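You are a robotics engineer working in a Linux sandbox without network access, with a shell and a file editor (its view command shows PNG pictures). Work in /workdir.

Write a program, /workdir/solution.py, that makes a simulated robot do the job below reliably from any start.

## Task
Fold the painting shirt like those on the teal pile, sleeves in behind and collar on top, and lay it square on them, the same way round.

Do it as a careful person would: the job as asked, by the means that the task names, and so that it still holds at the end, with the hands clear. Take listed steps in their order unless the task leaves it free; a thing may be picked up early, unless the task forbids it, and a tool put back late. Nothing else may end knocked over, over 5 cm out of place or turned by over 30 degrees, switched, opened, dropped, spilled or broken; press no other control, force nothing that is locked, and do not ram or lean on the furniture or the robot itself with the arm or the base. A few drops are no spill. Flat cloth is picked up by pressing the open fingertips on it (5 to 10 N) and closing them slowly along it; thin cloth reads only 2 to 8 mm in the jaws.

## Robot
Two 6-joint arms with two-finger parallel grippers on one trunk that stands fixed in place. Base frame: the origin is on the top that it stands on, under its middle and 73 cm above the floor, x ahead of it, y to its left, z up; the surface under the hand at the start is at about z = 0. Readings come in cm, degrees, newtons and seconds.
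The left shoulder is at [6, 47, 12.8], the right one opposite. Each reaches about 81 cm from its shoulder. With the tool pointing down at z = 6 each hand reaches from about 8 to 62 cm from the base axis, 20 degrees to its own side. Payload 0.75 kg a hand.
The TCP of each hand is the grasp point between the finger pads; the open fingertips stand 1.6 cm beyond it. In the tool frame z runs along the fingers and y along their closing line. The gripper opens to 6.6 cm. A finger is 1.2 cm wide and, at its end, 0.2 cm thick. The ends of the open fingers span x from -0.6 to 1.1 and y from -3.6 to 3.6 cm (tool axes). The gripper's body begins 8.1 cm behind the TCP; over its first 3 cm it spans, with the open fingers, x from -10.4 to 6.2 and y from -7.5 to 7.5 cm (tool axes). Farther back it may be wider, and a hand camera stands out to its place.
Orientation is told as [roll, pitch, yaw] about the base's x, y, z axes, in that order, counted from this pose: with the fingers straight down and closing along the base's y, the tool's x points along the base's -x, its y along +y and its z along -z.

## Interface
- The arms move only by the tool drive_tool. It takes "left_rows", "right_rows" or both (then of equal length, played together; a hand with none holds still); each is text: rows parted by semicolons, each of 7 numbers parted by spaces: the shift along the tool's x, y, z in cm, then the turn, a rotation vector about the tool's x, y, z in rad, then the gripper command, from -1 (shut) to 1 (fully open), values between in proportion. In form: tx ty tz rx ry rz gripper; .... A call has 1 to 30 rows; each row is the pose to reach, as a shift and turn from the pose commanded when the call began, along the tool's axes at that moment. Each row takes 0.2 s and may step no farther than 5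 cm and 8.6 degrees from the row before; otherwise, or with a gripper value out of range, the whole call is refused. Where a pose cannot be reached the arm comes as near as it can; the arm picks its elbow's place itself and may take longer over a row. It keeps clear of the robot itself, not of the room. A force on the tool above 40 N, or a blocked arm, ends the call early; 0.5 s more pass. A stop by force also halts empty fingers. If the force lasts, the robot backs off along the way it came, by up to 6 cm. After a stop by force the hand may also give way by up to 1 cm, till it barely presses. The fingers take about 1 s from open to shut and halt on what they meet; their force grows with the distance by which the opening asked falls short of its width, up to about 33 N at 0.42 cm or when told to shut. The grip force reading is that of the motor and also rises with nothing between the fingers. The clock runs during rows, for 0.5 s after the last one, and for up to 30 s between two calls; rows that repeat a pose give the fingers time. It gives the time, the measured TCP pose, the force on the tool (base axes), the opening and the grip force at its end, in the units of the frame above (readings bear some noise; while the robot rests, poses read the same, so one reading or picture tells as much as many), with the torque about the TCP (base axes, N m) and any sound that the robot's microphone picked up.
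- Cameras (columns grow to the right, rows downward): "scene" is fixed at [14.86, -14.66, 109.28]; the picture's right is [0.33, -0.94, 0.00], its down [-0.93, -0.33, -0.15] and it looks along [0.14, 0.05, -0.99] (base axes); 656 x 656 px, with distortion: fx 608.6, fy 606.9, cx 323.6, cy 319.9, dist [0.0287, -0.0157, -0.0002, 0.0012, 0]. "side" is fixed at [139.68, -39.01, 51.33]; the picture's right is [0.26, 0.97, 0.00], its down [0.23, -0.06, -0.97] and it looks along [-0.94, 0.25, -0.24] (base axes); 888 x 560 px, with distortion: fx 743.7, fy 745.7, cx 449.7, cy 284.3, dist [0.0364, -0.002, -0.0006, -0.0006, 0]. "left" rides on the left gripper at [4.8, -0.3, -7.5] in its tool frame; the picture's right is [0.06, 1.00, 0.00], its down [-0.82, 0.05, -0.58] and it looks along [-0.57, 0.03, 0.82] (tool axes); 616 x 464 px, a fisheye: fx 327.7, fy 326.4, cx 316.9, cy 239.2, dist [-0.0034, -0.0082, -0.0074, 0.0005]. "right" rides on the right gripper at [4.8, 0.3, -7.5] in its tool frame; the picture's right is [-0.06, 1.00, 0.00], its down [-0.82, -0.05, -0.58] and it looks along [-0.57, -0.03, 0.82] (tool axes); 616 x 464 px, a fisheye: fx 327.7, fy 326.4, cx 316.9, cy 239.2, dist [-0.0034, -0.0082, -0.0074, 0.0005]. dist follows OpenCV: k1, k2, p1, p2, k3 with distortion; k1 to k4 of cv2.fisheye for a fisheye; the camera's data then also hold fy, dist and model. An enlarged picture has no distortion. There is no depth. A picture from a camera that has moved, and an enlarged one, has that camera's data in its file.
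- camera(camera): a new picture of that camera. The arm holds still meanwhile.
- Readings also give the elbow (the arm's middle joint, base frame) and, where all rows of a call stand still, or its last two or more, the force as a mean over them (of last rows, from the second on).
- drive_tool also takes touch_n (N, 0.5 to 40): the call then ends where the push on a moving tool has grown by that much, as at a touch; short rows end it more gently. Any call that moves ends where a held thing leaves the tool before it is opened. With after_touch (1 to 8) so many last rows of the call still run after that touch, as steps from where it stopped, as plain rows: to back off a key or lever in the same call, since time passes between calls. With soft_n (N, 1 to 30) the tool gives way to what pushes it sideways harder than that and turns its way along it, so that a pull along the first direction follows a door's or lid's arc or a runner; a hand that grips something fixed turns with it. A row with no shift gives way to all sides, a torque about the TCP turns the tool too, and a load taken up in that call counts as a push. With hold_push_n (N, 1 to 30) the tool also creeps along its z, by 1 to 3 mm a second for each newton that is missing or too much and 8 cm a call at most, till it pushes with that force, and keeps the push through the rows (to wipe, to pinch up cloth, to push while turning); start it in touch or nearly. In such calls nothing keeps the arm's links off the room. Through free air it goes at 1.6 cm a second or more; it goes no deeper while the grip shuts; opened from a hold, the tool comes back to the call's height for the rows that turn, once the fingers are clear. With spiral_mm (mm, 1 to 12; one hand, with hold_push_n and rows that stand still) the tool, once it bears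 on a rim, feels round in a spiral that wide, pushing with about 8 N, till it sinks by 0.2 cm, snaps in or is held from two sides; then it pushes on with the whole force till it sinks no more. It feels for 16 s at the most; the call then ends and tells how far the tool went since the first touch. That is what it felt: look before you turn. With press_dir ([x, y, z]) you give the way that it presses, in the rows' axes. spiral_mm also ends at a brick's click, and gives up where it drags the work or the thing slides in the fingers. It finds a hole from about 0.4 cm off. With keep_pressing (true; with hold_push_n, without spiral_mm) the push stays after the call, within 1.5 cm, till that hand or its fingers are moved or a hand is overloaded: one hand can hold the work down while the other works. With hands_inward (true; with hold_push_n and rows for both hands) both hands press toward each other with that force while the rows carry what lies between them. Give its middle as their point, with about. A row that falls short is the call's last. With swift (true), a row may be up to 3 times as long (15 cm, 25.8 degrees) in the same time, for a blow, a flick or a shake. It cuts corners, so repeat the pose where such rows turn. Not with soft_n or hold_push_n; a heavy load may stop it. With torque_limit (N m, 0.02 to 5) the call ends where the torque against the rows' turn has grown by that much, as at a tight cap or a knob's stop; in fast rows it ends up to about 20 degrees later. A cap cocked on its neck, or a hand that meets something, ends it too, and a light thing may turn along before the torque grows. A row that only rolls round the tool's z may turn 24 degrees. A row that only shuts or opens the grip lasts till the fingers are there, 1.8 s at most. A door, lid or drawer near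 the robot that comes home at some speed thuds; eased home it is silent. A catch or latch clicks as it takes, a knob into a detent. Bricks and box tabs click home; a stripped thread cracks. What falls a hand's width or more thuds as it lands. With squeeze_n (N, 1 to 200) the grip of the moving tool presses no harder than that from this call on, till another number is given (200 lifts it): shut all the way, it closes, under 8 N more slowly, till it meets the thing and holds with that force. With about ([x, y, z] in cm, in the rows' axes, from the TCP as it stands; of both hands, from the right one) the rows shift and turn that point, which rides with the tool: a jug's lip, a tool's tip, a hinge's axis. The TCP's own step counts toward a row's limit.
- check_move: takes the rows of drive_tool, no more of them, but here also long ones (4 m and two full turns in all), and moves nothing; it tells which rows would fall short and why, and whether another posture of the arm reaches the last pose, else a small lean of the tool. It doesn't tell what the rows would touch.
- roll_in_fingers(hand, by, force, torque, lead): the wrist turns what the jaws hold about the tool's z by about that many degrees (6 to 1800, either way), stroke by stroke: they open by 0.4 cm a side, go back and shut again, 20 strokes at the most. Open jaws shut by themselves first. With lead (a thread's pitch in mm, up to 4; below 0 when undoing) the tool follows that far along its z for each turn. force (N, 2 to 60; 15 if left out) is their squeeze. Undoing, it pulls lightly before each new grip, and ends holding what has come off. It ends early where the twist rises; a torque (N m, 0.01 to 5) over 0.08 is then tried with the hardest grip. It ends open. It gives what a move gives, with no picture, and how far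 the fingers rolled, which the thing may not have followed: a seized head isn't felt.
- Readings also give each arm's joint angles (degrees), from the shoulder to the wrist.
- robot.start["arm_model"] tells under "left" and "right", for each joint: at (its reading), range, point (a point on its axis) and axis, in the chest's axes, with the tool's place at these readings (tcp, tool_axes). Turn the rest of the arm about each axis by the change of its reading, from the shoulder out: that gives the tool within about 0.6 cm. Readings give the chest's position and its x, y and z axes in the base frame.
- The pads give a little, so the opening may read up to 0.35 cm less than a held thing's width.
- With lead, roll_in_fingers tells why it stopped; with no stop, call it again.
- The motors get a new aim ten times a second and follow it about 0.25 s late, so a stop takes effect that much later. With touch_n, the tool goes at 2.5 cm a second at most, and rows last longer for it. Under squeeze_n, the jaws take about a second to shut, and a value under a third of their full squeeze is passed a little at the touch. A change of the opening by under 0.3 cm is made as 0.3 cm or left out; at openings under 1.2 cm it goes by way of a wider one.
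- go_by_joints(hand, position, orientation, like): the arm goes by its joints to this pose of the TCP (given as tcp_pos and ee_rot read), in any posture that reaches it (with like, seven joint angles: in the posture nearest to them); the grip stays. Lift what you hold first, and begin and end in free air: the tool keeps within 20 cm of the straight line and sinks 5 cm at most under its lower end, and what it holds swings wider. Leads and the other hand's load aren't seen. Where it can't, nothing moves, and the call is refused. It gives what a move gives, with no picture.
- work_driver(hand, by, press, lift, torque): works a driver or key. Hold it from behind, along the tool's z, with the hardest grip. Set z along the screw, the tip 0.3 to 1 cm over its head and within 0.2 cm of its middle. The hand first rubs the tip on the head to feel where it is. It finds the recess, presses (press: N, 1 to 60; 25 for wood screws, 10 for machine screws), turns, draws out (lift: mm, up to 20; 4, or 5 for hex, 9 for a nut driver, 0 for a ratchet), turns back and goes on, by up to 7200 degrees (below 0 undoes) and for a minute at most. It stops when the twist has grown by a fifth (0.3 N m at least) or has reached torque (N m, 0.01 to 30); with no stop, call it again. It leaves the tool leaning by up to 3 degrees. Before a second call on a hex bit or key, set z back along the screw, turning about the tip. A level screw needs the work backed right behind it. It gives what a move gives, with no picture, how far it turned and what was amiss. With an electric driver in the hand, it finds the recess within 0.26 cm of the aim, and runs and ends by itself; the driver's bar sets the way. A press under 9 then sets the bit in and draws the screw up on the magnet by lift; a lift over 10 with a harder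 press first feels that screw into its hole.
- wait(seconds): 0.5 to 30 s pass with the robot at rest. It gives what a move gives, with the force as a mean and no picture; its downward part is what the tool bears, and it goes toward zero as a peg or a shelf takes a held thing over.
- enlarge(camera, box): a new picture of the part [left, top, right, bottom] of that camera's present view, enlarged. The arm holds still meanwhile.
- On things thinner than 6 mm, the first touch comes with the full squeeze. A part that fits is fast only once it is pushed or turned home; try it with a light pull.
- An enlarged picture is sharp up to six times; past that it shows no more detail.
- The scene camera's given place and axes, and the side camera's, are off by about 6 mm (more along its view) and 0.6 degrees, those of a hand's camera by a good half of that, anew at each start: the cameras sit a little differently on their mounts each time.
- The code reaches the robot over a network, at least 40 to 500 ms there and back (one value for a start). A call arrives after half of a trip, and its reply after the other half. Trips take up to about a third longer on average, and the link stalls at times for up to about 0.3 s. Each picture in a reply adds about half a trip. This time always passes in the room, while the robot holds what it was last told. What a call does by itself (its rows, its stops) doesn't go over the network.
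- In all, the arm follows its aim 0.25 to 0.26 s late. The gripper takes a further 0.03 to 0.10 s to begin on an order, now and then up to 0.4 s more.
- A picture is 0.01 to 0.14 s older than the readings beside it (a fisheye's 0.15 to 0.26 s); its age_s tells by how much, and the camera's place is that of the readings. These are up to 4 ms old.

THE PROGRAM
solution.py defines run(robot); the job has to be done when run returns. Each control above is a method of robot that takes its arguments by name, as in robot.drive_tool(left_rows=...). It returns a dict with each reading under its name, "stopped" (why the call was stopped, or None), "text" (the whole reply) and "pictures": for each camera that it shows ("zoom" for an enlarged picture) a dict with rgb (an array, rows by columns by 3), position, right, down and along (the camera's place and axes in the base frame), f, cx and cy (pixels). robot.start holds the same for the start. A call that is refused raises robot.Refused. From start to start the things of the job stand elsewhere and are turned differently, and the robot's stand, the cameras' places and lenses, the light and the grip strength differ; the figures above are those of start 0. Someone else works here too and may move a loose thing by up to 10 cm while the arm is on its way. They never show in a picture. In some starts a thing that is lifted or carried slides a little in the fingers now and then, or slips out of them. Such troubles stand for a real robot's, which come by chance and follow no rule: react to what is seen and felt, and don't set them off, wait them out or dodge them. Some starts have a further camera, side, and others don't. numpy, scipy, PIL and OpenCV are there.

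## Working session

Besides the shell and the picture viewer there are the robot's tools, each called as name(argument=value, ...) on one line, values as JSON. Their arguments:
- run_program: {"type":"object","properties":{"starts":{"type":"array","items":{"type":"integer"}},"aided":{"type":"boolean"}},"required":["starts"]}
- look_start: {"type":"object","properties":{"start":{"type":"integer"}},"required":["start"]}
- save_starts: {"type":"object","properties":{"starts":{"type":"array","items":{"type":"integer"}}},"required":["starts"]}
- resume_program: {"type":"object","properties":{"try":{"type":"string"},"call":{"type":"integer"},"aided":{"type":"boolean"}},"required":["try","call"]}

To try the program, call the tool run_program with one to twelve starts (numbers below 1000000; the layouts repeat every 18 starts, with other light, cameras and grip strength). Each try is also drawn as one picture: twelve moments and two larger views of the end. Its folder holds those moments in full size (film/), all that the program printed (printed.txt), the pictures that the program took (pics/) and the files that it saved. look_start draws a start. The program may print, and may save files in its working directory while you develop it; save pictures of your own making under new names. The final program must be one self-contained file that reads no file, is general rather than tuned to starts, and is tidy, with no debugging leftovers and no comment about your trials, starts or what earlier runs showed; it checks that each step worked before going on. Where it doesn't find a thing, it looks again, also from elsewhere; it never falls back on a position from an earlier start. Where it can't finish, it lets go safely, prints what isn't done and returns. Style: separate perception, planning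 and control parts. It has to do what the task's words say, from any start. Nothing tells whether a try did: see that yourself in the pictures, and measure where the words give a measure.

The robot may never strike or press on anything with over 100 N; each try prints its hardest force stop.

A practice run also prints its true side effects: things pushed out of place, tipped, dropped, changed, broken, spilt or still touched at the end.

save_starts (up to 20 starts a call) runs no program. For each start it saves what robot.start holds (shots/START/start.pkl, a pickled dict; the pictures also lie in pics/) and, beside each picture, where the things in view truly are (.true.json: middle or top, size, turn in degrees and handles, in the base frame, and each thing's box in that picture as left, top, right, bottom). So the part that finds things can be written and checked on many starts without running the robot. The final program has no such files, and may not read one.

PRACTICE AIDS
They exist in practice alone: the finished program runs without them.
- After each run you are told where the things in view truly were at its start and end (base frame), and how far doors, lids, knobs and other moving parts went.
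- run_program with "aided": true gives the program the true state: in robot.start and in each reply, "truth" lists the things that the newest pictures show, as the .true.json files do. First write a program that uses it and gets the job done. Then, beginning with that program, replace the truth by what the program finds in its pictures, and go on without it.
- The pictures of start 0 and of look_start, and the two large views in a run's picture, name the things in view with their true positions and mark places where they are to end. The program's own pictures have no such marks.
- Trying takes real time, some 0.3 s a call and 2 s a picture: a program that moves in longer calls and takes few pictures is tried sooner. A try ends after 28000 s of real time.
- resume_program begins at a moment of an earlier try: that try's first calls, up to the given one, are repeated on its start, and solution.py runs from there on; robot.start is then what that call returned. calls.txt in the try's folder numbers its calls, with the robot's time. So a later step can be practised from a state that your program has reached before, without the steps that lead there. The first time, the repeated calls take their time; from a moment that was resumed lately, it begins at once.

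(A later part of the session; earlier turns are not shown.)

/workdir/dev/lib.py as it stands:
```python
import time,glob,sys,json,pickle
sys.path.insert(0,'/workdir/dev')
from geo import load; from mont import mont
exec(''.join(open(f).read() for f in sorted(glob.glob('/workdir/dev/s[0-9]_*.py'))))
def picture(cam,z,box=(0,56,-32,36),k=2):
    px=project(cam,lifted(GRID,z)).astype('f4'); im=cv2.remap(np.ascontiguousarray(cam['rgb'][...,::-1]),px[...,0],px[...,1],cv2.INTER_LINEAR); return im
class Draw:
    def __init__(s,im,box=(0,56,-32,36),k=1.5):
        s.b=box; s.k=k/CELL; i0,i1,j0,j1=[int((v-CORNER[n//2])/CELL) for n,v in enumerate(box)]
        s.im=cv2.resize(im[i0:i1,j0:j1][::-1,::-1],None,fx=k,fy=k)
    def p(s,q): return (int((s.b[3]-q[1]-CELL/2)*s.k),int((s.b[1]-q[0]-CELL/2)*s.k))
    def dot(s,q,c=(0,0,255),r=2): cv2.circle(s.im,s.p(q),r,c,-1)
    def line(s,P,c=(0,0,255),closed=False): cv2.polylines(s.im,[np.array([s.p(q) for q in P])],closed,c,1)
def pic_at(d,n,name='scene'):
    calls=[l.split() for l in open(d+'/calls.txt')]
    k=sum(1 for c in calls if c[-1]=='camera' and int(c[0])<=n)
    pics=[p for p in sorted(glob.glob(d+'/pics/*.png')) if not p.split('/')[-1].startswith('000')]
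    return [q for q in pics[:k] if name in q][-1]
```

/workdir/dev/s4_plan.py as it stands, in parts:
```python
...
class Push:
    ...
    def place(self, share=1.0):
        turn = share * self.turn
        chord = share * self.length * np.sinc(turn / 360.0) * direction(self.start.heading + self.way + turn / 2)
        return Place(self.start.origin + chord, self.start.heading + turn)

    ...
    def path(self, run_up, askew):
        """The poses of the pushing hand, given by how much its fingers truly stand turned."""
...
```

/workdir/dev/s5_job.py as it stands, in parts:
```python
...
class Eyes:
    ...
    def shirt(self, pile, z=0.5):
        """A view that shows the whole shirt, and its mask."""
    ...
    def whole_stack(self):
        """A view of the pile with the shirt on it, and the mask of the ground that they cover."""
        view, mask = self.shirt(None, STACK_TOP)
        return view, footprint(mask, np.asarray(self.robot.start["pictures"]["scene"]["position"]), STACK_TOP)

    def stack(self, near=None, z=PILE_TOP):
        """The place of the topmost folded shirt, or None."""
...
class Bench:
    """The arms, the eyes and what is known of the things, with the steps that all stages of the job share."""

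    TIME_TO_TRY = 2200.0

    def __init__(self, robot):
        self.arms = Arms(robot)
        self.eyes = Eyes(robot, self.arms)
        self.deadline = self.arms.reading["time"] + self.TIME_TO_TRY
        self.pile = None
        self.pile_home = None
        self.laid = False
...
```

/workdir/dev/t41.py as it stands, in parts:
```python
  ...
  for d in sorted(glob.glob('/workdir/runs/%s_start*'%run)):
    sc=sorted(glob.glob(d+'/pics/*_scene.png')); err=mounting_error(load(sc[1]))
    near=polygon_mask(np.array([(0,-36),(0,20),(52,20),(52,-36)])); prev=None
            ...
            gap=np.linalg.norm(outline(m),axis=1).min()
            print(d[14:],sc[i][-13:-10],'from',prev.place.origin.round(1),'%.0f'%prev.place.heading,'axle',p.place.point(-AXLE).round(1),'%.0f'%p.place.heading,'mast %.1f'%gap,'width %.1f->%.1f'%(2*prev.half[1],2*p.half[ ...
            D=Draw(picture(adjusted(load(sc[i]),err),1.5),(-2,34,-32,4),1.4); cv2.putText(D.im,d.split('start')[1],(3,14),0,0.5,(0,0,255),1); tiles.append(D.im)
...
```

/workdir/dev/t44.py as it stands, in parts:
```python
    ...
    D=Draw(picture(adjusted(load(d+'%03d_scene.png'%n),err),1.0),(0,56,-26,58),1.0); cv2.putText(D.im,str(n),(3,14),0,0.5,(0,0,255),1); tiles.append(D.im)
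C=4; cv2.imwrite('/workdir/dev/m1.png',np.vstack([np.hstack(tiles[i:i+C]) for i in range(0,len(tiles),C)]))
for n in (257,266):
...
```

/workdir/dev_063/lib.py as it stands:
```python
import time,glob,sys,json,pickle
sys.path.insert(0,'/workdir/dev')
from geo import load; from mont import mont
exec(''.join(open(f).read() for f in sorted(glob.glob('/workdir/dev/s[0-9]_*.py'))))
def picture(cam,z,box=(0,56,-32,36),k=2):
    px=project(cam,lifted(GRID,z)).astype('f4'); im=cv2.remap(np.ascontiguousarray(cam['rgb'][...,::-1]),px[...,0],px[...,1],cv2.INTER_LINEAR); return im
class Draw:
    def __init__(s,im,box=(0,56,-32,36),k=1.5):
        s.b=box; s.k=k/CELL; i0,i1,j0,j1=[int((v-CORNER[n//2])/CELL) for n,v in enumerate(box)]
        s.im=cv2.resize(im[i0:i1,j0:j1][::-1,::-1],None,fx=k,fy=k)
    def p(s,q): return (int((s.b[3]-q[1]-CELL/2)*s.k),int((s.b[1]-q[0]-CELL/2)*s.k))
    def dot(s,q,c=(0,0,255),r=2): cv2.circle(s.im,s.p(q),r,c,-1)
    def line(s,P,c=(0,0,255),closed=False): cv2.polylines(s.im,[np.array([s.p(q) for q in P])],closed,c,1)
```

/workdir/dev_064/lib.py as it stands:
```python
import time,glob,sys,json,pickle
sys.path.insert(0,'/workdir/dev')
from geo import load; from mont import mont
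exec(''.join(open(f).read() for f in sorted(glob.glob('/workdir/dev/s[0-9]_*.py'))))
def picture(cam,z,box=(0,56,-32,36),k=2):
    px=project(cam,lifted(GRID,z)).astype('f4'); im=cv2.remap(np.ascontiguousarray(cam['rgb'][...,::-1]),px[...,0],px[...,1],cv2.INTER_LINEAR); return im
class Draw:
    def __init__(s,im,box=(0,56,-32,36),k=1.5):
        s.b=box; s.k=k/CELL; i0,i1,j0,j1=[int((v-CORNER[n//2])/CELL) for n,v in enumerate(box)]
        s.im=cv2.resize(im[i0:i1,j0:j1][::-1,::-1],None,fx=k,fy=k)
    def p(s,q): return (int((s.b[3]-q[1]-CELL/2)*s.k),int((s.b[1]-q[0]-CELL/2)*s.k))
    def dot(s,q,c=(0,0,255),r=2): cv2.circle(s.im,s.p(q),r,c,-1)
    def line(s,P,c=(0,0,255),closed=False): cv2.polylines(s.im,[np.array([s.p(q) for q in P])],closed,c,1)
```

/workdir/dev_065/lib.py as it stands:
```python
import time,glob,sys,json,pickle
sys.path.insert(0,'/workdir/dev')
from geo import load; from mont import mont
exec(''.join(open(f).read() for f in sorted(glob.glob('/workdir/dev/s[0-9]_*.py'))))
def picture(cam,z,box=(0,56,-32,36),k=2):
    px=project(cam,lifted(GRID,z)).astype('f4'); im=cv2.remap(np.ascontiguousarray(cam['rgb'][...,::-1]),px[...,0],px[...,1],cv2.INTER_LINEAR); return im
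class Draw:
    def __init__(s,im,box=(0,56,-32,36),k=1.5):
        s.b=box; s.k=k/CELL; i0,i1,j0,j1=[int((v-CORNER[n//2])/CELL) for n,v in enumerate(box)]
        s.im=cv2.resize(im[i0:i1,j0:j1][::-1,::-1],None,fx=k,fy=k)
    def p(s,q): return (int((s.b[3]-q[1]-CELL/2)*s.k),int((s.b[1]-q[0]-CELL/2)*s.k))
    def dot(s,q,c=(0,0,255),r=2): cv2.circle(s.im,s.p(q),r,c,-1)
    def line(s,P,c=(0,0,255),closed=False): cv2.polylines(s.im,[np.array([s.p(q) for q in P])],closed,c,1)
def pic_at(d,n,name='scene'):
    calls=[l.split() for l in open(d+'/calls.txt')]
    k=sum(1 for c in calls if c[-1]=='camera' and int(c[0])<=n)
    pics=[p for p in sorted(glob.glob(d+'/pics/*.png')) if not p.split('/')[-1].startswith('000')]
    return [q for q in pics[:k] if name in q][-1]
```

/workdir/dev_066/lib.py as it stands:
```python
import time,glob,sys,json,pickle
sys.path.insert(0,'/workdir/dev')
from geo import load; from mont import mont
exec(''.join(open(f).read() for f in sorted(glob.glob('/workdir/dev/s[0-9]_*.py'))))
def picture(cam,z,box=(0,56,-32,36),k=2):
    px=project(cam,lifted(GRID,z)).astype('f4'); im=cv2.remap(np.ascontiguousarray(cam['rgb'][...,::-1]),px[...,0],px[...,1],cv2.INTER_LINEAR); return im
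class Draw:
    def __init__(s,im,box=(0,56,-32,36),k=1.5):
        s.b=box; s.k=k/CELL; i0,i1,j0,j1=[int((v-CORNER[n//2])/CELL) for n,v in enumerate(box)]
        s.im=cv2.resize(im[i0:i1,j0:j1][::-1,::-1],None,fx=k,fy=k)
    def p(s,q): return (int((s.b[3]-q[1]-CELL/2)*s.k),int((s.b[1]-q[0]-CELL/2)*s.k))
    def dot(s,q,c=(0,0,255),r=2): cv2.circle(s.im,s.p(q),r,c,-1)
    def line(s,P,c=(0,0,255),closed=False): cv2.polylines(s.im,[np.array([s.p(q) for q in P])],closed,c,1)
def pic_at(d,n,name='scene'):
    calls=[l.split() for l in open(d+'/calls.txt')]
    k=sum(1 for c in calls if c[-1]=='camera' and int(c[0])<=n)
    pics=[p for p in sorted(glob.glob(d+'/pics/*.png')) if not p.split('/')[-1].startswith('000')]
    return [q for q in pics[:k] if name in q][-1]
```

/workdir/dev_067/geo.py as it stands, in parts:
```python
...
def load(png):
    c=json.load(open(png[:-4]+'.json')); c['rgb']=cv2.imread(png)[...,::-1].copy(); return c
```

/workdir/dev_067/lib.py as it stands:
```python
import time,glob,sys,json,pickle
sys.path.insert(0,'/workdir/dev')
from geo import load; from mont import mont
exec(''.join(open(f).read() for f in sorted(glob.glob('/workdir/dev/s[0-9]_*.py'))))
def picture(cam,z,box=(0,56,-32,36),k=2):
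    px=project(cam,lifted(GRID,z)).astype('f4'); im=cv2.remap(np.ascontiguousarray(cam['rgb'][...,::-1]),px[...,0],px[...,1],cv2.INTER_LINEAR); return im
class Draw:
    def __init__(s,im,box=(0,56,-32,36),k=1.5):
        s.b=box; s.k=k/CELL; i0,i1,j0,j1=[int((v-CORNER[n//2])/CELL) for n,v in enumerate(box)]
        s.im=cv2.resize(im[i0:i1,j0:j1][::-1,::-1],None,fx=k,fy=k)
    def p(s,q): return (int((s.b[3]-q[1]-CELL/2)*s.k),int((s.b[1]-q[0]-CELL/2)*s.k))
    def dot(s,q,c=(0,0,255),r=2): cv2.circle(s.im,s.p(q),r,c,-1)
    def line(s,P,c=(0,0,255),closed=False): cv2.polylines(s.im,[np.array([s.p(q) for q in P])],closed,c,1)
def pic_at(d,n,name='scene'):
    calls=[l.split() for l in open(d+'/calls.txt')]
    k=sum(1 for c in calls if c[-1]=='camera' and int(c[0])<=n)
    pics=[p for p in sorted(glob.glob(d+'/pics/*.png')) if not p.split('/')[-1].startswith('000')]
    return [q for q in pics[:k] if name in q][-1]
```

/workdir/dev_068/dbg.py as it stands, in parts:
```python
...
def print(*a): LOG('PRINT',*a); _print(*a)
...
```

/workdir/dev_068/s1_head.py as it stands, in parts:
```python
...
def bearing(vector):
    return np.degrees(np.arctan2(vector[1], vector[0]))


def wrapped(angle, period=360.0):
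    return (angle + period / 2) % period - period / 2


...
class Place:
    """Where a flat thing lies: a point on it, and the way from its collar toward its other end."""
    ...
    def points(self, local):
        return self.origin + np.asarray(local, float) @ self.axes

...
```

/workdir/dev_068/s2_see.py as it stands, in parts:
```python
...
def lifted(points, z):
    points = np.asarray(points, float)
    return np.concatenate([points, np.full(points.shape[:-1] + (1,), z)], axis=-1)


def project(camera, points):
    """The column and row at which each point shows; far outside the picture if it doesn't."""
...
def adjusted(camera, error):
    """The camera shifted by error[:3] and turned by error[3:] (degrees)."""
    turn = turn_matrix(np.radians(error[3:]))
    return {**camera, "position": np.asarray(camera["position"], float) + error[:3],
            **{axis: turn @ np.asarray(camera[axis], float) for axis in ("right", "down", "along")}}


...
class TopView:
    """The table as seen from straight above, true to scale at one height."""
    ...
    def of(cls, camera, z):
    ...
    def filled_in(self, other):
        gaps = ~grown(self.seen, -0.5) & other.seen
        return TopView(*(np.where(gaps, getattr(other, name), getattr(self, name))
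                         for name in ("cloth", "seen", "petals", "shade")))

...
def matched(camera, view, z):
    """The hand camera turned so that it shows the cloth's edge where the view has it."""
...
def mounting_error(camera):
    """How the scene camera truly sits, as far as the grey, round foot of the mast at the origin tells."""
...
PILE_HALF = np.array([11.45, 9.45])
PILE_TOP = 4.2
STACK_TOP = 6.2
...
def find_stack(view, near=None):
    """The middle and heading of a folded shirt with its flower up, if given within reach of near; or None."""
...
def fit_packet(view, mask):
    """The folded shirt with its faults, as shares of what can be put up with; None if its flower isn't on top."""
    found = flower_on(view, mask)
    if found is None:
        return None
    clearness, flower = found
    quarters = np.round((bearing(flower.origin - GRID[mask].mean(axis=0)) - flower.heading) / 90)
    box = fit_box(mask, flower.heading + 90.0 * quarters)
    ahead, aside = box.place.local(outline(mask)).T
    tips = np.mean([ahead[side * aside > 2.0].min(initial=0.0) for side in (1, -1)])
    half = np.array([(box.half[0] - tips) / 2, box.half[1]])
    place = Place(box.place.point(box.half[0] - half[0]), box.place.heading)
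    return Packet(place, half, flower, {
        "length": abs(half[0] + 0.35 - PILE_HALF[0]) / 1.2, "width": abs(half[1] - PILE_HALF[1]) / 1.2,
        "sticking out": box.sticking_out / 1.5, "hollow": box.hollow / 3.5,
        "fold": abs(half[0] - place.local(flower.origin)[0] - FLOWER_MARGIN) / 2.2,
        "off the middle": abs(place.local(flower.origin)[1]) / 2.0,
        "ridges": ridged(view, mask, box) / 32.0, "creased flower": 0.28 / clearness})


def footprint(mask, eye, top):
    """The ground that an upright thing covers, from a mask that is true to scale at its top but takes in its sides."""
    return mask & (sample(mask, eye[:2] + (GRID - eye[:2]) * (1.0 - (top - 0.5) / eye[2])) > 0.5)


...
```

resume_program(try="068_start119", call=225)

```text
start 119: the program ran to its end; ended at 924 s after 310 calls; force stops 1, the hardest at 40 N; side effects: none; picture: runs/069_start119/film.png
truly, at the start (base frame, cm): teal painting shirt middle [23.2, 17.7, 3.2], its own corners (two of the hem, then the upper outer ends) [[15.4, 19.3, 0.1], [22.7, 18.2, 0.1], [25.5, 6.9, 0.1], [19.9, 26.5, 0.1]], the middle of its top edge [30.8, 13.4, 0.5], 20% lying open; folded teal shirt middle [32.1, 39.4, 3.1], turned 110.0 degrees; folded teal shirt middle [31.2, 38.5, 1.0], turned 107.0 degrees
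truly, at the end (base frame, cm): teal painting shirt middle [33.8, 38.3, 5.5], its own corners (two of the hem, then the upper outer ends) [[24.9, 35.2, 5.2], [24.6, 42.2, 5.3], [31.7, 40.0, 4.7], [30.9, 41.4, 5.6]], the middle of its top edge [23.3, 36.2, 4.5], 27% lying open; folded teal shirt middle [33.2, 38.1, 3.1], turned 97.0 degrees; folded teal shirt middle [31.9, 37.1, 1.0], turned 97.0 degrees
```

```bash
cd /workdir; ls runs/069_start119/pics/*.png | xargs -n1 basename | tr '\n' ' '; cat > dev/t48.py <<'E'
import sys; sys.path.insert(0,'/workdir/dev')
from lib import *
d='/workdir/runs/069_start119'; sc=sorted(glob.glob(d+'/pics/*_scene.png')); err=mounting_error(load('/workdir/runs/068_start119/pics/003_scene.png')); tiles=[]
for f in sc[2:]:
    h=find_stack(TopView.of(adjusted(load(f),err),PILE_TOP),Place(np.array([32.1,39.5]),20.8)); print(f[-13:-10],h and h.origin.round(1),end='; ')
    D=Draw(picture(adjusted(load(f),err),1.0),(0,56,-26,58),0.8); cv2.putText(D.im,f[-13:-10],(3,14),0,0.5,(0,0,255),1); tiles.append(D.im)
C=5; tiles+=[np.zeros_like(tiles[0])]*(-len(tiles)%C)
cv2.imwrite('/workdir/dev/m1.png',np.vstack([np.hstack(tiles[i:i+C]) for i in range(0,len(tiles),C)]))
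E
python3 dev/t48.py
```

```text
266_scene.png 269_scene.png 270_scene.png 271_scene.png 274_right.png 284_scene.png 287_right.png 296_scene.png 299_right.png 304_left.png 305_right.png 320_scene.png 323_right.png 328_left.png 329_right.png 344_scene.png 347_right.png 352_left.png 353_right.png 373_scene.png 376_right.png 378_scene.png 381_right.png 391_scene.png 394_right.png 399_left.png 400_right.png 409_scene.png 416_scene.png 419_right.png 429_scene.png 433_right.png 434_left.png 448_scene.png 455_scene.png 459_left.png 460_right.png 469_scene.png 476_scene.png 479_right.png 491_scene.png 494_right.png 496_scene.png 506_scene.png 517_scene.png 518_scene.png 521_right.png 526_left.png 527_right.png 538_scene.png 541_scene.png 548_scene.png 549_scene.png 559_scene.png 569_scene.png 579_scene.png 580_scene.png 270 [32.1 39.4]; 271 [32.1 39.5]; 284 [32.1 39.5]; 296 [32.1 39.5]; 320 [32.1 39.5]; 344 [32.1 39.5]; 373 [32.1 39.5]; 378 [32.1 39.5]; 391 [32.1 39.5]; 409 [32.1 39.4]; 416 [32.1 39.5]; 429 [32.1 39.5]; 448 [32.1 39.4]; 455 [32.1 39.5]; 469 [32.1 39.5]; 476 [32.1 39.5]; 491 [32.1 39.5]; 496 [32.1 39.5]; 506 [32.9 32.4]; 517 None; 518 None; 538 None; 541 None; 548 None; 549 None; 559 None; 569 [33.7 26.7]; 579 [33.1 39.2]; 580 [33.1 39.2]; 
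```

View /workdir/dev/m1.png

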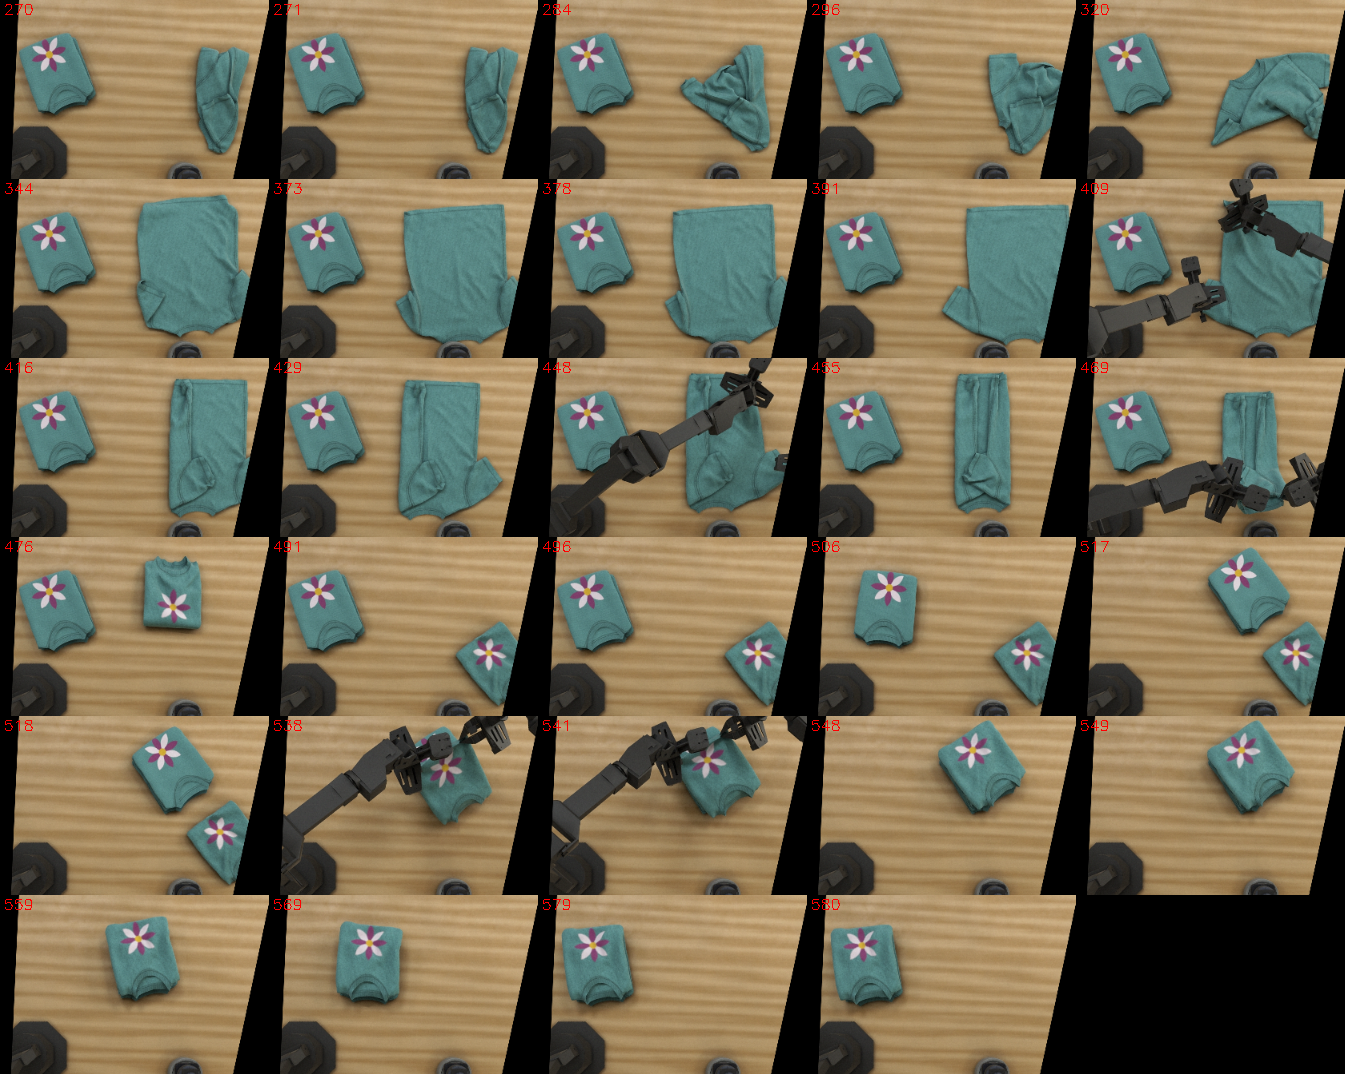

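```bash
cd /workdir && sed -i 's/TIME_TO_TRY = 2200.0/TIME_TO_TRY = 1850.0/' dev/s5_job.py && cat dev/s[0-9]_*.py > solution.py && python3 -m py_compile solution.py && cp solution.py solution_070.py && grep -n TIME_TO_TRY solution.py
```

```text
1822:    TIME_TO_TRY = 1850.0
1827:        self.deadline = self.arms.reading["time"] + self.TIME_TO_TRY
```

run_program(starts=[127,128,129,130,131,132,133,134,135,136,137,138])

```text
start 127: the program ran to its end; ended at 825 s after 442 calls; force stops 0; side effects: none; picture: runs/070_start127/film.png
truly, at the start (base frame, cm): teal painting shirt middle [30.0, 26.1, 3.2], its own corners (two of the hem, then the upper outer ends) [[22.1, 25.6, 0.1], [29.3, 26.5, 0.1], [35.0, 16.3, 0.1], [24.4, 33.8, 0.1]], the middle of its top edge [38.4, 23.9, 0.5], 20% lying open; folded teal shirt middle [30.8, 48.1, 3.1], turned 82.0 degrees; folded teal shirt middle [29.8, 48.5, 1.0], turned 79.0 degrees
truly, at the end (base frame, cm): teal painting shirt middle [32.5, 47.1, 5.4], its own corners (two of the hem, then the upper outer ends) [[23.9, 49.3, 5.2], [25.0, 50.2, 5.7], [32.9, 54.8, 5.0], [33.8, 43.3, 5.1]], the middle of its top edge [21.7, 49.1, 4.8], 28% lying open; folded teal shirt middle [32.4, 47.5, 3.1], turned 72.0 degrees; folded teal shirt middle [31.2, 47.6, 1.0], turned 73.0 degrees
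This attempt has failed: the folded shirt isn't neat (creased flower)

start 128: the program ran to its end; ended at 481 s after 238 calls; force stops 0; side effects: none; picture: runs/070_start128/film.png
truly, at the start (base frame, cm): teal painting shirt middle [16.0, 6.2, 3.2], its own corners (two of the hem, then the upper outer ends) [[8.3, 4.5, 0.1], [15.3, 6.4, 0.1], [22.5, -2.8, 0.1], [9.4, 12.9, 0.1]], the middle of its top edge [24.7, 5.3, 0.5], 20% lying open; folded teal shirt middle [31.0, 43.1, 3.1], turned 78.0 degrees; folded teal shirt middle [30.0, 43.3, 1.0], turned 75.0 degrees
truly, at the end (base frame, cm): teal painting shirt middle [31.2, 41.9, 5.5], its own corners (two of the hem, then the upper outer ends) [[22.6, 38.9, 5.2], [22.3, 45.1, 5.0], [30.7, 47.0, 5.3], [29.4, 37.9, 5.2]], the middle of its top edge [20.6, 40.5, 4.4], 26% lying open; folded teal shirt middle [31.1, 42.4, 3.1], turned 86.0 degrees; folded teal shirt middle [29.6, 42.3, 1.0], turned 87.0 degrees

start 129: the program ran to its end; ended at 448 s after 266 calls; force stops 0; side effects: none; picture: runs/070_start129/film.png
truly, at the start (base frame, cm): teal painting shirt middle [25.5, 17.9, 3.2], its own corners (two of the hem, then the upper outer ends) [[17.6, 19.1, 0.1], [24.9, 18.4, 0.1], [28.4, 7.3, 0.1], [21.6, 26.6, 0.1]], the middle of its top edge [33.2, 14.1, 0.5], 21% lying open; folded teal shirt middle [39.3, 34.9, 3.1], turned 84.0 degrees; folded teal shirt middle [38.3, 35.2, 1.0], turned 81.0 degrees
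truly, at the end (base frame, cm): teal painting shirt middle [38.7, 34.4, 5.4], its own corners (two of the hem, then the upper outer ends) [[31.1, 28.4, 5.1], [29.7, 38.9, 5.2], [36.2, 40.7, 5.0], [38.3, 35.4, 5.0]], the middle of its top edge [27.4, 34.8, 4.2], 28% lying open; folded teal shirt middle [38.9, 34.8, 3.1], turned 84.0 degrees; folded teal shirt middle [37.6, 35.0, 1.0], turned 82.0 degrees

start 130: the program ran to its end; ended at 485 s after 298 calls; force stops 0; side effects: none; picture: runs/070_start130/film.png
truly, at the start (base frame, cm): teal painting shirt middle [21.5, 17.4, 3.2], its own corners (two of the hem, then the upper outer ends) [[13.6, 17.7, 0.1], [20.9, 17.8, 0.1], [25.4, 7.1, 0.1], [16.8, 25.6, 0.1]], the middle of its top edge [29.6, 14.3, 0.5], 20% lying open; folded teal shirt middle [31.0, 38.4, 3.1], turned 88.0 degrees; folded teal shirt middle [30.0, 38.3, 1.0], turned 85.0 degrees
truly, at the end (base frame, cm): teal painting shirt middle [31.7, 38.3, 5.4], its own corners (two of the hem, then the upper outer ends) [[23.0, 39.3, 5.1], [24.6, 44.2, 5.1], [29.0, 44.2, 5.0], [29.5, 35.5, 5.1]], the middle of its top edge [20.7, 39.7, 3.9], 27% lying open; folded teal shirt middle [32.3, 37.8, 3.1], turned 84.0 degrees; folded teal shirt middle [31.1, 38.4, 1.0], turned 84.0 degrees

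start 131: the program ran to its end; ended at 408 s after 252 calls; force stops 0; side effects: none; picture: runs/070_start131/film.png
truly, at the start (base frame, cm): teal painting shirt middle [32.0, 9.0, 3.2], its own corners (two of the hem, then the upper outer ends) [[24.1, 8.9, 0.1], [31.4, 9.4, 0.1], [36.6, -1.0, 0.1], [26.8, 16.9, 0.1]], the middle of its top edge [40.3, 6.4, 0.5], 20% lying open; folded teal shirt middle [28.5, 34.7, 3.1], turned 80.0 degrees; folded teal shirt middle [27.5, 35.0, 1.0], turned 77.0 degrees
truly, at the end (base frame, cm): teal painting shirt middle [30.1, 34.5, 5.5], its own corners (two of the hem, then the upper outer ends) [[20.3, 33.0, 5.8], [22.3, 41.8, 5.3], [30.0, 37.6, 5.9], [31.1, 29.1, 5.1]], the middle of its top edge [19.8, 36.1, 4.9], 28% lying open; folded teal shirt middle [30.3, 34.3, 3.1], turned 80.0 degrees; folded teal shirt middle [29.5, 35.1, 1.0], turned 79.0 degrees; scented lotus leaflet middle [9.3, 84.8, 8.3], turned 90.0 degrees
Drawing anew: stopped in row 1 (left hand): the held thing left the tool; the commanded pose is now the measured one

start 132: the program ran to its end; ended at 396 s after 233 calls; force stops 0; side effects: none; picture: runs/070_start132/film.png
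truly, at the start (base frame, cm): teal painting shirt middle [27.3, 27.1, 3.2], its own corners (two of the hem, then the upper outer ends) [[19.9, 29.9, 0.1], [26.9, 27.7, 0.1], [27.9, 16.1, 0.1], [25.4, 36.4, 0.1]], the middle of its top edge [34.1, 21.7, 0.5], 20% lying open; folded teal shirt middle [41.0, 52.1, 3.1], turned 99.0 degrees; folded teal shirt middle [39.9, 51.0, 1.0], turned 96.0 degrees
truly, at the end (base frame, cm): teal painting shirt middle [41.1, 51.2, 5.4], its own corners (two of the hem, then the upper outer ends) [[34.0, 47.8, 5.4], [30.6, 55.1, 5.0], [39.2, 50.5, 4.7], [41.5, 50.4, 4.6]], the middle of its top edge [29.8, 48.7, 4.3], 28% lying open; folded teal shirt middle [40.7, 51.7, 3.1], turned 100.0 degrees; folded teal shirt middle [39.6, 50.7, 1.0], turned 99.0 degrees

start 133: the program ran to its end; ended at 449 s after 251 calls; force stops 0; side effects: none; picture: runs/070_start133/film.png
truly, at the start (base frame, cm): teal painting shirt middle [34.7, 10.2, 3.2], its own corners (two of the hem, then the upper outer ends) [[27.2, 13.0, 0.1], [34.2, 10.8, 0.1], [35.2, -0.8, 0.1], [32.8, 19.5, 0.1]], the middle of its top edge [41.4, 4.8, 0.5], 20% lying open; folded teal shirt middle [32.5, 35.8, 3.1], turned 82.0 degrees; folded teal shirt middle [31.5, 36.2, 1.0], turned 79.0 degrees
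truly, at the end (base frame, cm): teal painting shirt middle [31.6, 35.4, 5.4], its own corners (two of the hem, then the upper outer ends) [[22.5, 33.5, 4.9], [22.1, 38.4, 5.0], [30.4, 41.0, 5.3], [30.2, 35.9, 6.0]], the middle of its top edge [20.5, 36.0, 4.6], 27% lying open; folded teal shirt middle [31.4, 35.5, 3.1], turned 82.0 degrees; folded teal shirt middle [30.2, 35.8, 1.0], turned 83.0 degrees; scented lotus leaflet middle [9.3, 84.8, 8.3], turned 90.0 degrees

start 134: the program ran to its end; ended at 491 s after 270 calls; force stops 0; side effects: none; picture: runs/070_start134/film.png
truly, at the start (base frame, cm): teal painting shirt middle [22.6, 19.9, 3.2], its own corners (two of the hem, then the upper outer ends) [[14.7, 19.4, 0.1], [21.9, 20.3, 0.1], [27.7, 10.2, 0.1], [17.0, 27.5, 0.1]], the middle of its top edge [31.0, 17.8, 0.5], 20% lying open; folded teal shirt middle [38.3, 40.7, 3.1], turned 94.0 degrees; folded teal shirt middle [37.1, 40.1, 1.0], turned 91.0 degrees
truly, at the end (base frame, cm): teal painting shirt middle [37.8, 38.7, 5.4], its own corners (two of the hem, then the upper outer ends) [[30.2, 34.8, 5.0], [29.6, 44.9, 5.4], [34.1, 39.4, 5.3], [34.8, 36.5, 5.7]], the middle of its top edge [26.7, 38.5, 4.3], 29% lying open; folded teal shirt middle [36.5, 38.7, 3.1], turned 97.0 degrees; folded teal shirt middle [35.2, 37.5, 1.0], turned 95.0 degrees

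start 135: the program ran to its end; ended at 454 s after 234 calls; force stops 0; side effects: none; picture: runs/070_start135/film.png
truly, at the start (base frame, cm): teal painting shirt middle [27.6, 25.2, 3.2], its own corners (two of the hem, then the upper outer ends) [[19.8, 23.6, 0.1], [26.8, 25.4, 0.1], [33.9, 16.1, 0.1], [21.0, 32.0, 0.1]], the middle of its top edge [36.2, 24.1, 0.5], 20% lying open; folded teal shirt middle [38.9, 50.9, 3.1], turned 66.0 degrees; folded teal shirt middle [38.0, 50.5, 1.0], turned 63.0 degrees
truly, at the end (base frame, cm): teal painting shirt middle [38.5, 49.0, 5.5], its own corners (two of the hem, then the upper outer ends) [[30.1, 50.8, 5.1], [31.3, 57.0, 5.4], [39.2, 56.3, 5.3], [36.8, 52.7, 5.7]], the middle of its top edge [28.7, 52.8, 4.8], 27% lying open; folded teal shirt middle [38.9, 48.8, 3.1], turned 64.0 degrees; folded teal shirt middle [37.9, 48.7, 1.0], turned 65.0 degrees

start 136: the program ran to its end; ended at 441 s after 223 calls; force stops 0; side effects: none; picture: runs/070_start136/film.png
truly, at the start (base frame, cm): teal painting shirt middle [19.6, 10.9, 3.2], its own corners (two of the hem, then the upper outer ends) [[12.2, 13.8, 0.1], [19.1, 11.5, 0.1], [19.9, -0.1, 0.1], [17.8, 20.2, 0.1]], the middle of its top edge [26.2, 5.4, 0.5], 21% lying open; folded teal shirt middle [32.5, 46.0, 3.1], turned 92.0 degrees; folded teal shirt middle [31.5, 45.6, 1.0], turned 89.0 degrees
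truly, at the end (base frame, cm): teal painting shirt middle [31.8, 45.9, 5.4], its own corners (two of the hem, then the upper outer ends) [[23.8, 44.6, 4.8], [23.0, 49.4, 5.1], [26.5, 51.1, 5.1], [28.8, 43.4, 5.0]], the middle of its top edge [20.3, 45.3, 4.1], 29% lying open; folded teal shirt middle [31.9, 45.0, 3.1], turned 89.0 degrees; folded teal shirt middle [31.0, 45.3, 1.0], turned 86.0 degrees

start 137: the program ran to its end; ended at 1033 s after 576 calls; force stops 0; side effects: none; picture: runs/070_start137/film.png
truly, at the start (base frame, cm): teal painting shirt middle [23.2, 17.7, 3.2], its own corners (two of the hem, then the upper outer ends) [[15.4, 19.3, 0.1], [22.7, 18.2, 0.1], [25.5, 6.9, 0.1], [19.8, 26.6, 0.1]], the middle of its top edge [30.8, 13.4, 0.5], 20% lying open; folded teal shirt middle [32.1, 39.4, 3.1], turned 110.0 degrees; folded teal shirt middle [31.2, 38.5, 1.0], turned 107.0 degrees
truly, at the end (base frame, cm): teal painting shirt middle [32.9, 38.8, 5.4], its own corners (two of the hem, then the upper outer ends) [[25.9, 32.8, 5.0], [24.2, 41.7, 5.1], [29.8, 36.4, 5.5], [31.5, 32.3, 6.0]], the middle of its top edge [21.6, 35.7, 4.2], 29% lying open; folded teal shirt middle [32.8, 38.6, 3.1], turned 104.0 degrees; folded teal shirt middle [31.6, 37.6, 1.0], turned 104.0 degrees
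This attempt has failed: the folded shirt isn't neat (ridges)
Spreading anew: stopped in row 4 (left hand): the held thing left the tool; the commanded pose is now the measured one
Spreading anew: the right hand can't reach [  7.5 -12.9   0. ]
Spreading anew: the way is out of reach

start 138: the program ran to its end; ended at 464 s after 243 calls; force stops 0; side effects: none; picture: runs/070_start138/film.png
truly, at the start (base frame, cm): teal painting shirt middle [28.2, 23.0, 3.2], its own corners (two of the hem, then the upper outer ends) [[20.3, 23.6, 0.1], [27.6, 23.4, 0.1], [31.7, 12.5, 0.1], [23.9, 31.4, 0.1]], the middle of its top edge [36.2, 19.6, 0.5], 21% lying open; folded teal shirt middle [33.6, 43.0, 3.1], turned 65.0 degrees; folded teal shirt middle [32.7, 42.5, 1.0], turned 63.0 degrees
truly, at the end (base frame, cm): teal painting shirt middle [33.8, 42.2, 5.4], its own corners (two of the hem, then the upper outer ends) [[24.1, 40.6, 5.1], [27.8, 48.1, 4.7], [31.1, 47.2, 5.5], [30.8, 38.9, 4.9]], the middle of its top edge [23.3, 47.2, 4.2], 29% lying open; folded teal shirt middle [33.6, 42.5, 3.1], turned 66.0 degrees; folded teal shirt middle [32.4, 42.3, 1.0], turned 66.0 degrees
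```

```bash
cd /workdir && mkdir -p dev_070 && cp dev/s[0-9]_*.py dev/dbg.py dev_070/ && cat > dev/ends_070.py <<'E'
E={127:([32.5,47.1,5.4],[[23.9,49.3],[25.0,50.2],[32.9,54.8],[33.8,43.3]],[21.7,49.1,4.8],[32.4,47.5,72],[31.2,47.6,73],[30.8,48.1,82],[29.8,48.5,79]),
128:([31.2,41.9,5.5],[[22.6,38.9],[22.3,45.1],[30.7,47.0],[29.4,37.9]],[20.6,40.5,4.4],[31.1,42.4,86],[29.6,42.3,87],[31.0,43.1,78],[30.0,43.3,75]),
129:([38.7,34.4,5.4],[[31.1,28.4],[29.7,38.9],[36.2,40.7],[38.3,35.4]],[27.4,34.8,4.2],[38.9,34.8,84],[37.6,35.0,82],[39.3,34.9,84],[38.3,35.2,81]),
130:([31.7,38.3,5.4],[[23.0,39.3],[24.6,44.2],[29.0,44.2],[29.5,35.5]],[20.7,39.7,3.9],[32.3,37.8,84],[31.1,38.4,84],[31.0,38.4,88],[30.0,38.3,85]),
131:([30.1,34.5,5.5],[[20.3,33.0],[22.3,41.8],[30.0,37.6],[31.1,29.1]],[19.8,36.1,4.9],[30.3,34.3,80],[29.5,35.1,79],[28.5,34.7,80],[27.5,35.0,77]),
132:([41.1,51.2,5.4],[[34.0,47.8],[30.6,55.1],[39.2,50.5],[41.5,50.4]],[29.8,48.7,4.3],[40.7,51.7,100],[39.6,50.7,99],[41.0,52.1,99],[39.9,51.0,96]),
133:([31.6,35.4,5.4],[[22.5,33.5],[22.1,38.4],[30.4,41.0],[30.2,35.9]],[20.5,36.0,4.6],[31.4,35.5,82],[30.2,35.8,83],[32.5,35.8,82],[31.5,36.2,79]),
134:([37.8,38.7,5.4],[[30.2,34.8],[29.6,44.9],[34.1,39.4],[34.8,36.5]],[26.7,38.5,4.3],[36.5,38.7,97],[35.2,37.5,95],[38.3,40.7,94],[37.1,40.1,91]),
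135:([38.5,49.0,5.5],[[30.1,50.8],[31.3,57.0],[39.2,56.3],[36.8,52.7]],[28.7,52.8,4.8],[38.9,48.8,64],[37.9,48.7,65],[38.9,50.9,66],[38.0,50.5,63]),
136:([31.8,45.9,5.4],[[23.8,44.6],[23.0,49.4],[26.5,51.1],[28.8,43.4]],[20.3,45.3,4.1],[31.9,45.0,89],[31.0,45.3,86],[32.5,46.0,92],[31.5,45.6,89]),
137:([32.9,38.8,5.4],[[25.9,32.8],[24.2,41.7],[29.8,36.4],[31.5,32.3]],[21.6,35.7,4.2],[32.8,38.6,104],[31.6,37.6,104],[32.1,39.4,110],[31.2,38.5,107]),
138:([33.8,42.2,5.4],[[24.1,40.6],[27.8,48.1],[31.1,47.2],[30.8,38.9]],[23.3,47.2,4.2],[33.6,42.5,66],[32.4,42.3,66],[33.6,43.0,65],[32.7,42.5,63])}
E
python3 dev/judge.py 070; python3 - <<'E'
import cv2,glob
print([ (f.split('/')[-1],cv2.imread(f).shape) for f in sorted(glob.glob('/workdir/runs/070_start131/film/*'))][-4:], cv2.imread('/workdir/runs/070_start131/film.png').shape)
E
```

```text
127 mid [0.2, -0.3] neck [-10.7, -1.8] 4.8 hem [[-8.6, -0.9], [-7.9, 0.3]] cuffs [[-1.8, 7.1], [2.6, -3.6]] pile off 1.7 1.7 turn -10 -6 473_scene.png
128 mid [0.1, -0.5] neck [-10.3, -2.6] 4.4 hem [[-8.2, -4.1], [-9.0, 2.1]] cuffs [[-0.7, 4.6], [-1.4, -4.6]] pile off 0.7 1.1 turn 8 12 273_scene.png
129 mid [-0.2, -0.4] neck [-11.4, -1.2] 4.2 hem [[-7.1, -7.2], [-9.6, 3.1]] cuffs [[-3.3, 5.6], [-0.7, 0.5]] pile off 0.4 0.7 turn 0 1 295_left.png
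130 mid [-0.6, 0.4] neck [-11.7, 0.7] 3.9 hem [[-9.4, 0.5], [-8.3, 5.6]] cuffs [[-4.0, 6.0], [-2.5, -2.6]] pile off 1.4 1.1 turn -4 -1 328_left.png
131 mid [-0.2, 0.2] neck [-10.7, -0.1] 4.9 hem [[-9.6, -3.0], [-9.2, 6.0]] cuffs [[-0.9, 3.2], [1.7, -5.0]] pile off 1.8 2.0 turn 0 2 283_scene.png
132 mid [0.3, -0.6] neck [-11.3, -1.1] 4.3 hem [[-7.3, -2.7], [-9.4, 5.1]] cuffs [[-1.7, -0.9], [0.6, -1.4]] pile off 0.5 0.4 turn 1 3 267_scene.png
133 mid [0.2, -0.1] neck [-10.9, -1.0] 4.6 hem [[-8.5, -3.2], [-9.6, 1.6]] cuffs [[-1.8, 5.3], [-1.2, 0.2]] pile off 1.1 1.4 turn 0 4 283_scene.png
134 mid [1.3, -0.2] neck [-9.8, 1.0] 4.3 hem [[-6.7, -3.1], [-6.1, 7.0]] cuffs [[-2.3, 1.0], [-2.0, -2.0]] pile off 2.7 3.2 turn 3 4 303_left.png
135 mid [-0.4, 0.0] neck [-10.9, -0.9] 4.8 hem [[-8.8, -2.1], [-10.4, 4.0]] cuffs [[-3.0, 6.9], [-3.6, 2.6]] pile off 2.1 1.8 turn -2 2 266_scene.png
136 mid [-0.1, 0.9] neck [-11.6, 0.1] 4.1 hem [[-8.1, -0.5], [-9.0, 4.2]] cuffs [[-5.5, 6.0], [-3.1, -1.7]] pile off 1.2 0.6 turn -3 -3 258_scene.png
137 mid [0.1, 0.2] neck [-11.6, -0.1] 4.2 hem [[-8.1, -4.0], [-7.6, 5.1]] cuffs [[-3.4, -1.4], [-2.8, -5.8]] pile off 1.1 1.0 turn -6 -3 611_left.png
138 mid [0.3, -0.2] neck [-11.3, 0.1] 4.2 hem [[-7.9, -5.6], [-7.6, 2.8]] cuffs [[-4.2, 3.3], [-1.1, -4.4]] pile off 0.5 0.4 turn 1 3 278_scene.png
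[('08_336s.png', (400, 640, 3)), ('09_350s.png', (400, 640, 3)), ('10_388s.png', (400, 640, 3)), ('11_408s.png', (400, 640, 3))] (1000, 1280, 3)
```

View /workdir/dev/m1.png

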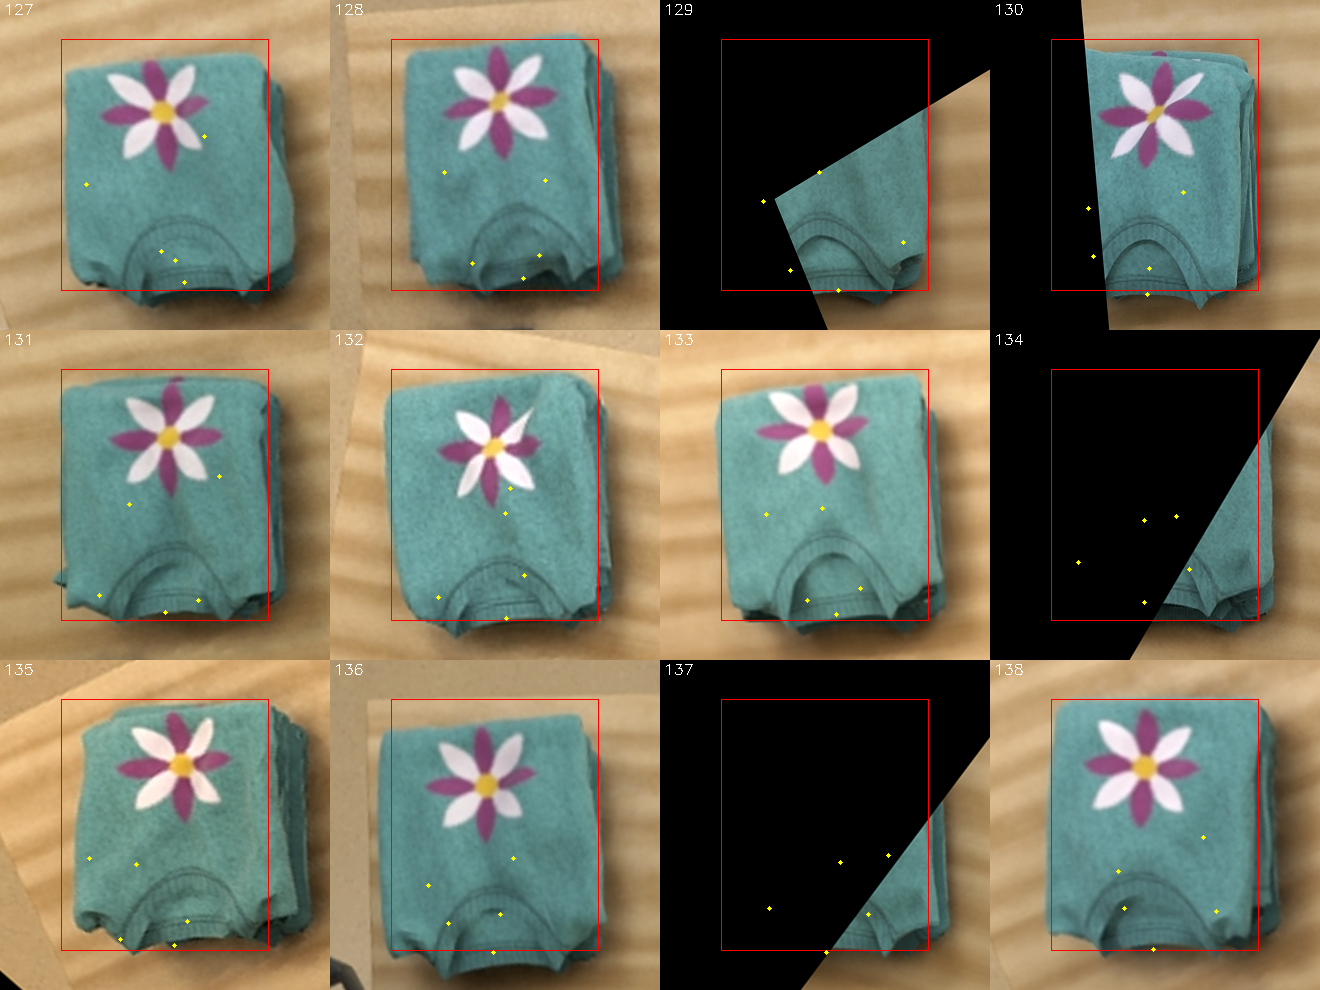

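```bash
cd /workdir && cat > dev/t49.py <<'E'
import sys; sys.path.insert(0,'/workdir/dev')
from lib import *
exec(open('/workdir/dev/ends_070.py').read()); tiles=[]
for s,(mid,co,neck,top,low,top0,low0) in E.items():
    d='/workdir/runs/070_start%d'%s; allp=sorted(glob.glob(d+'/pics/*.png'))[4:]; sc=[p for p in allp if 'scene' in p]; err=mounting_error(load(sc[0]))
    eye=np.asarray(load(sc[0])['position']); cam=adjusted(load(sc[-1]),err); v=TopView.of(cam,STACK_TOP)
    for f in allp[allp.index(sc[-1])+1:]:
        cam=matched(load(f),v,STACK_TOP); v=v.filled_in(TopView.of(cam,STACK_TOP))
    m=footprint(v.shirt(None),eye,STACK_TOP); p=fit_packet(v,m); P=Place(np.array(top[:2]),top[2]-90.0)
    print(s,'stack size',(2*p.half).round(1),'box turn %.0f'%wrapped(p.place.heading-P.heading),'flower turn %.0f'%wrapped(p.flower.heading-P.heading,90),'mid-neck turn %.0f'%wrapped(bearing(np.subtract(mid,neck))-P.heading),'out %.1f cm'%(1.5*p.faults['sticking out']),'ridges %.2f'%p.faults['ridges'])
    if s in (127,128,129,130,134,137):
        k=14; st=np.arange(16,-16,-1/k); G=P.points(np.stack(np.meshgrid(st,st,indexing='ij'),-1))
        px=project(cam,lifted(G,6.0)).astype('f4'); im=cv2.remap(np.ascontiguousarray(cam['rgb'][...,::-1]),px[...,0],px[...,1],cv2.INTER_CUBIC)
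        q=lambda p:(int((16-p[1])*k),int((16-p[0])*k)); cv2.rectangle(im,q(PILE_HALF),q(-PILE_HALF),(0,0,255),1); cv2.putText(im,str(s),(3,14),0,0.5,(255,255,255),1); tiles.append(im)
cv2.imwrite('/workdir/dev/m1.png',np.vstack([np.hstack(tiles[i:i+3]) for i in (0,3)]))
E
python3 dev/t49.py
```

```text
127 stack size [20.9 18. ] box turn 3 flower turn 7 mid-neck turn 8 out 0.3 cm ridges 0.00
128 stack size [21.8 16.7] box turn 2 flower turn 5 mid-neck turn 12 out 0.5 cm ridges 0.02
129 stack size [20.6 18.8] box turn -3 flower turn -3 mid-neck turn 4 out 0.5 cm ridges 0.04
130 stack size [21.7 17.2] box turn -2 flower turn -3 mid-neck turn -1 out 0.9 cm ridges 0.00
131 stack size [21.4 17.6] box turn 1 flower turn -1 mid-neck turn 1 out 0.7 cm ridges 0.10
132 stack size [21.4 18. ] box turn 4 flower turn -2 mid-neck turn 2 out 0.5 cm ridges 0.05
133 stack size [21.2 18.1] box turn 4 flower turn 4 mid-neck turn 5 out 0.4 cm ridges 0.04
134 stack size [20.2 18.6] box turn 1 flower turn 0 mid-neck turn -6 out 0.3 cm ridges 0.04
135 stack size [21.2 17.5] box turn -0 flower turn 4 mid-neck turn 5 out 0.4 cm ridges 0.02
136 stack size [21.2 18.7] box turn 2 flower turn 4 mid-neck turn 4 out 0.3 cm ridges 0.00
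137 stack size [21.5 16.5] box turn -3 flower turn -3 mid-neck turn 1 out 1.1 cm ridges 0.12
138 stack size [22.2 18. ] box turn 0 flower turn -5 mid-neck turn -1 out 0.4 cm ridges 0.01
```

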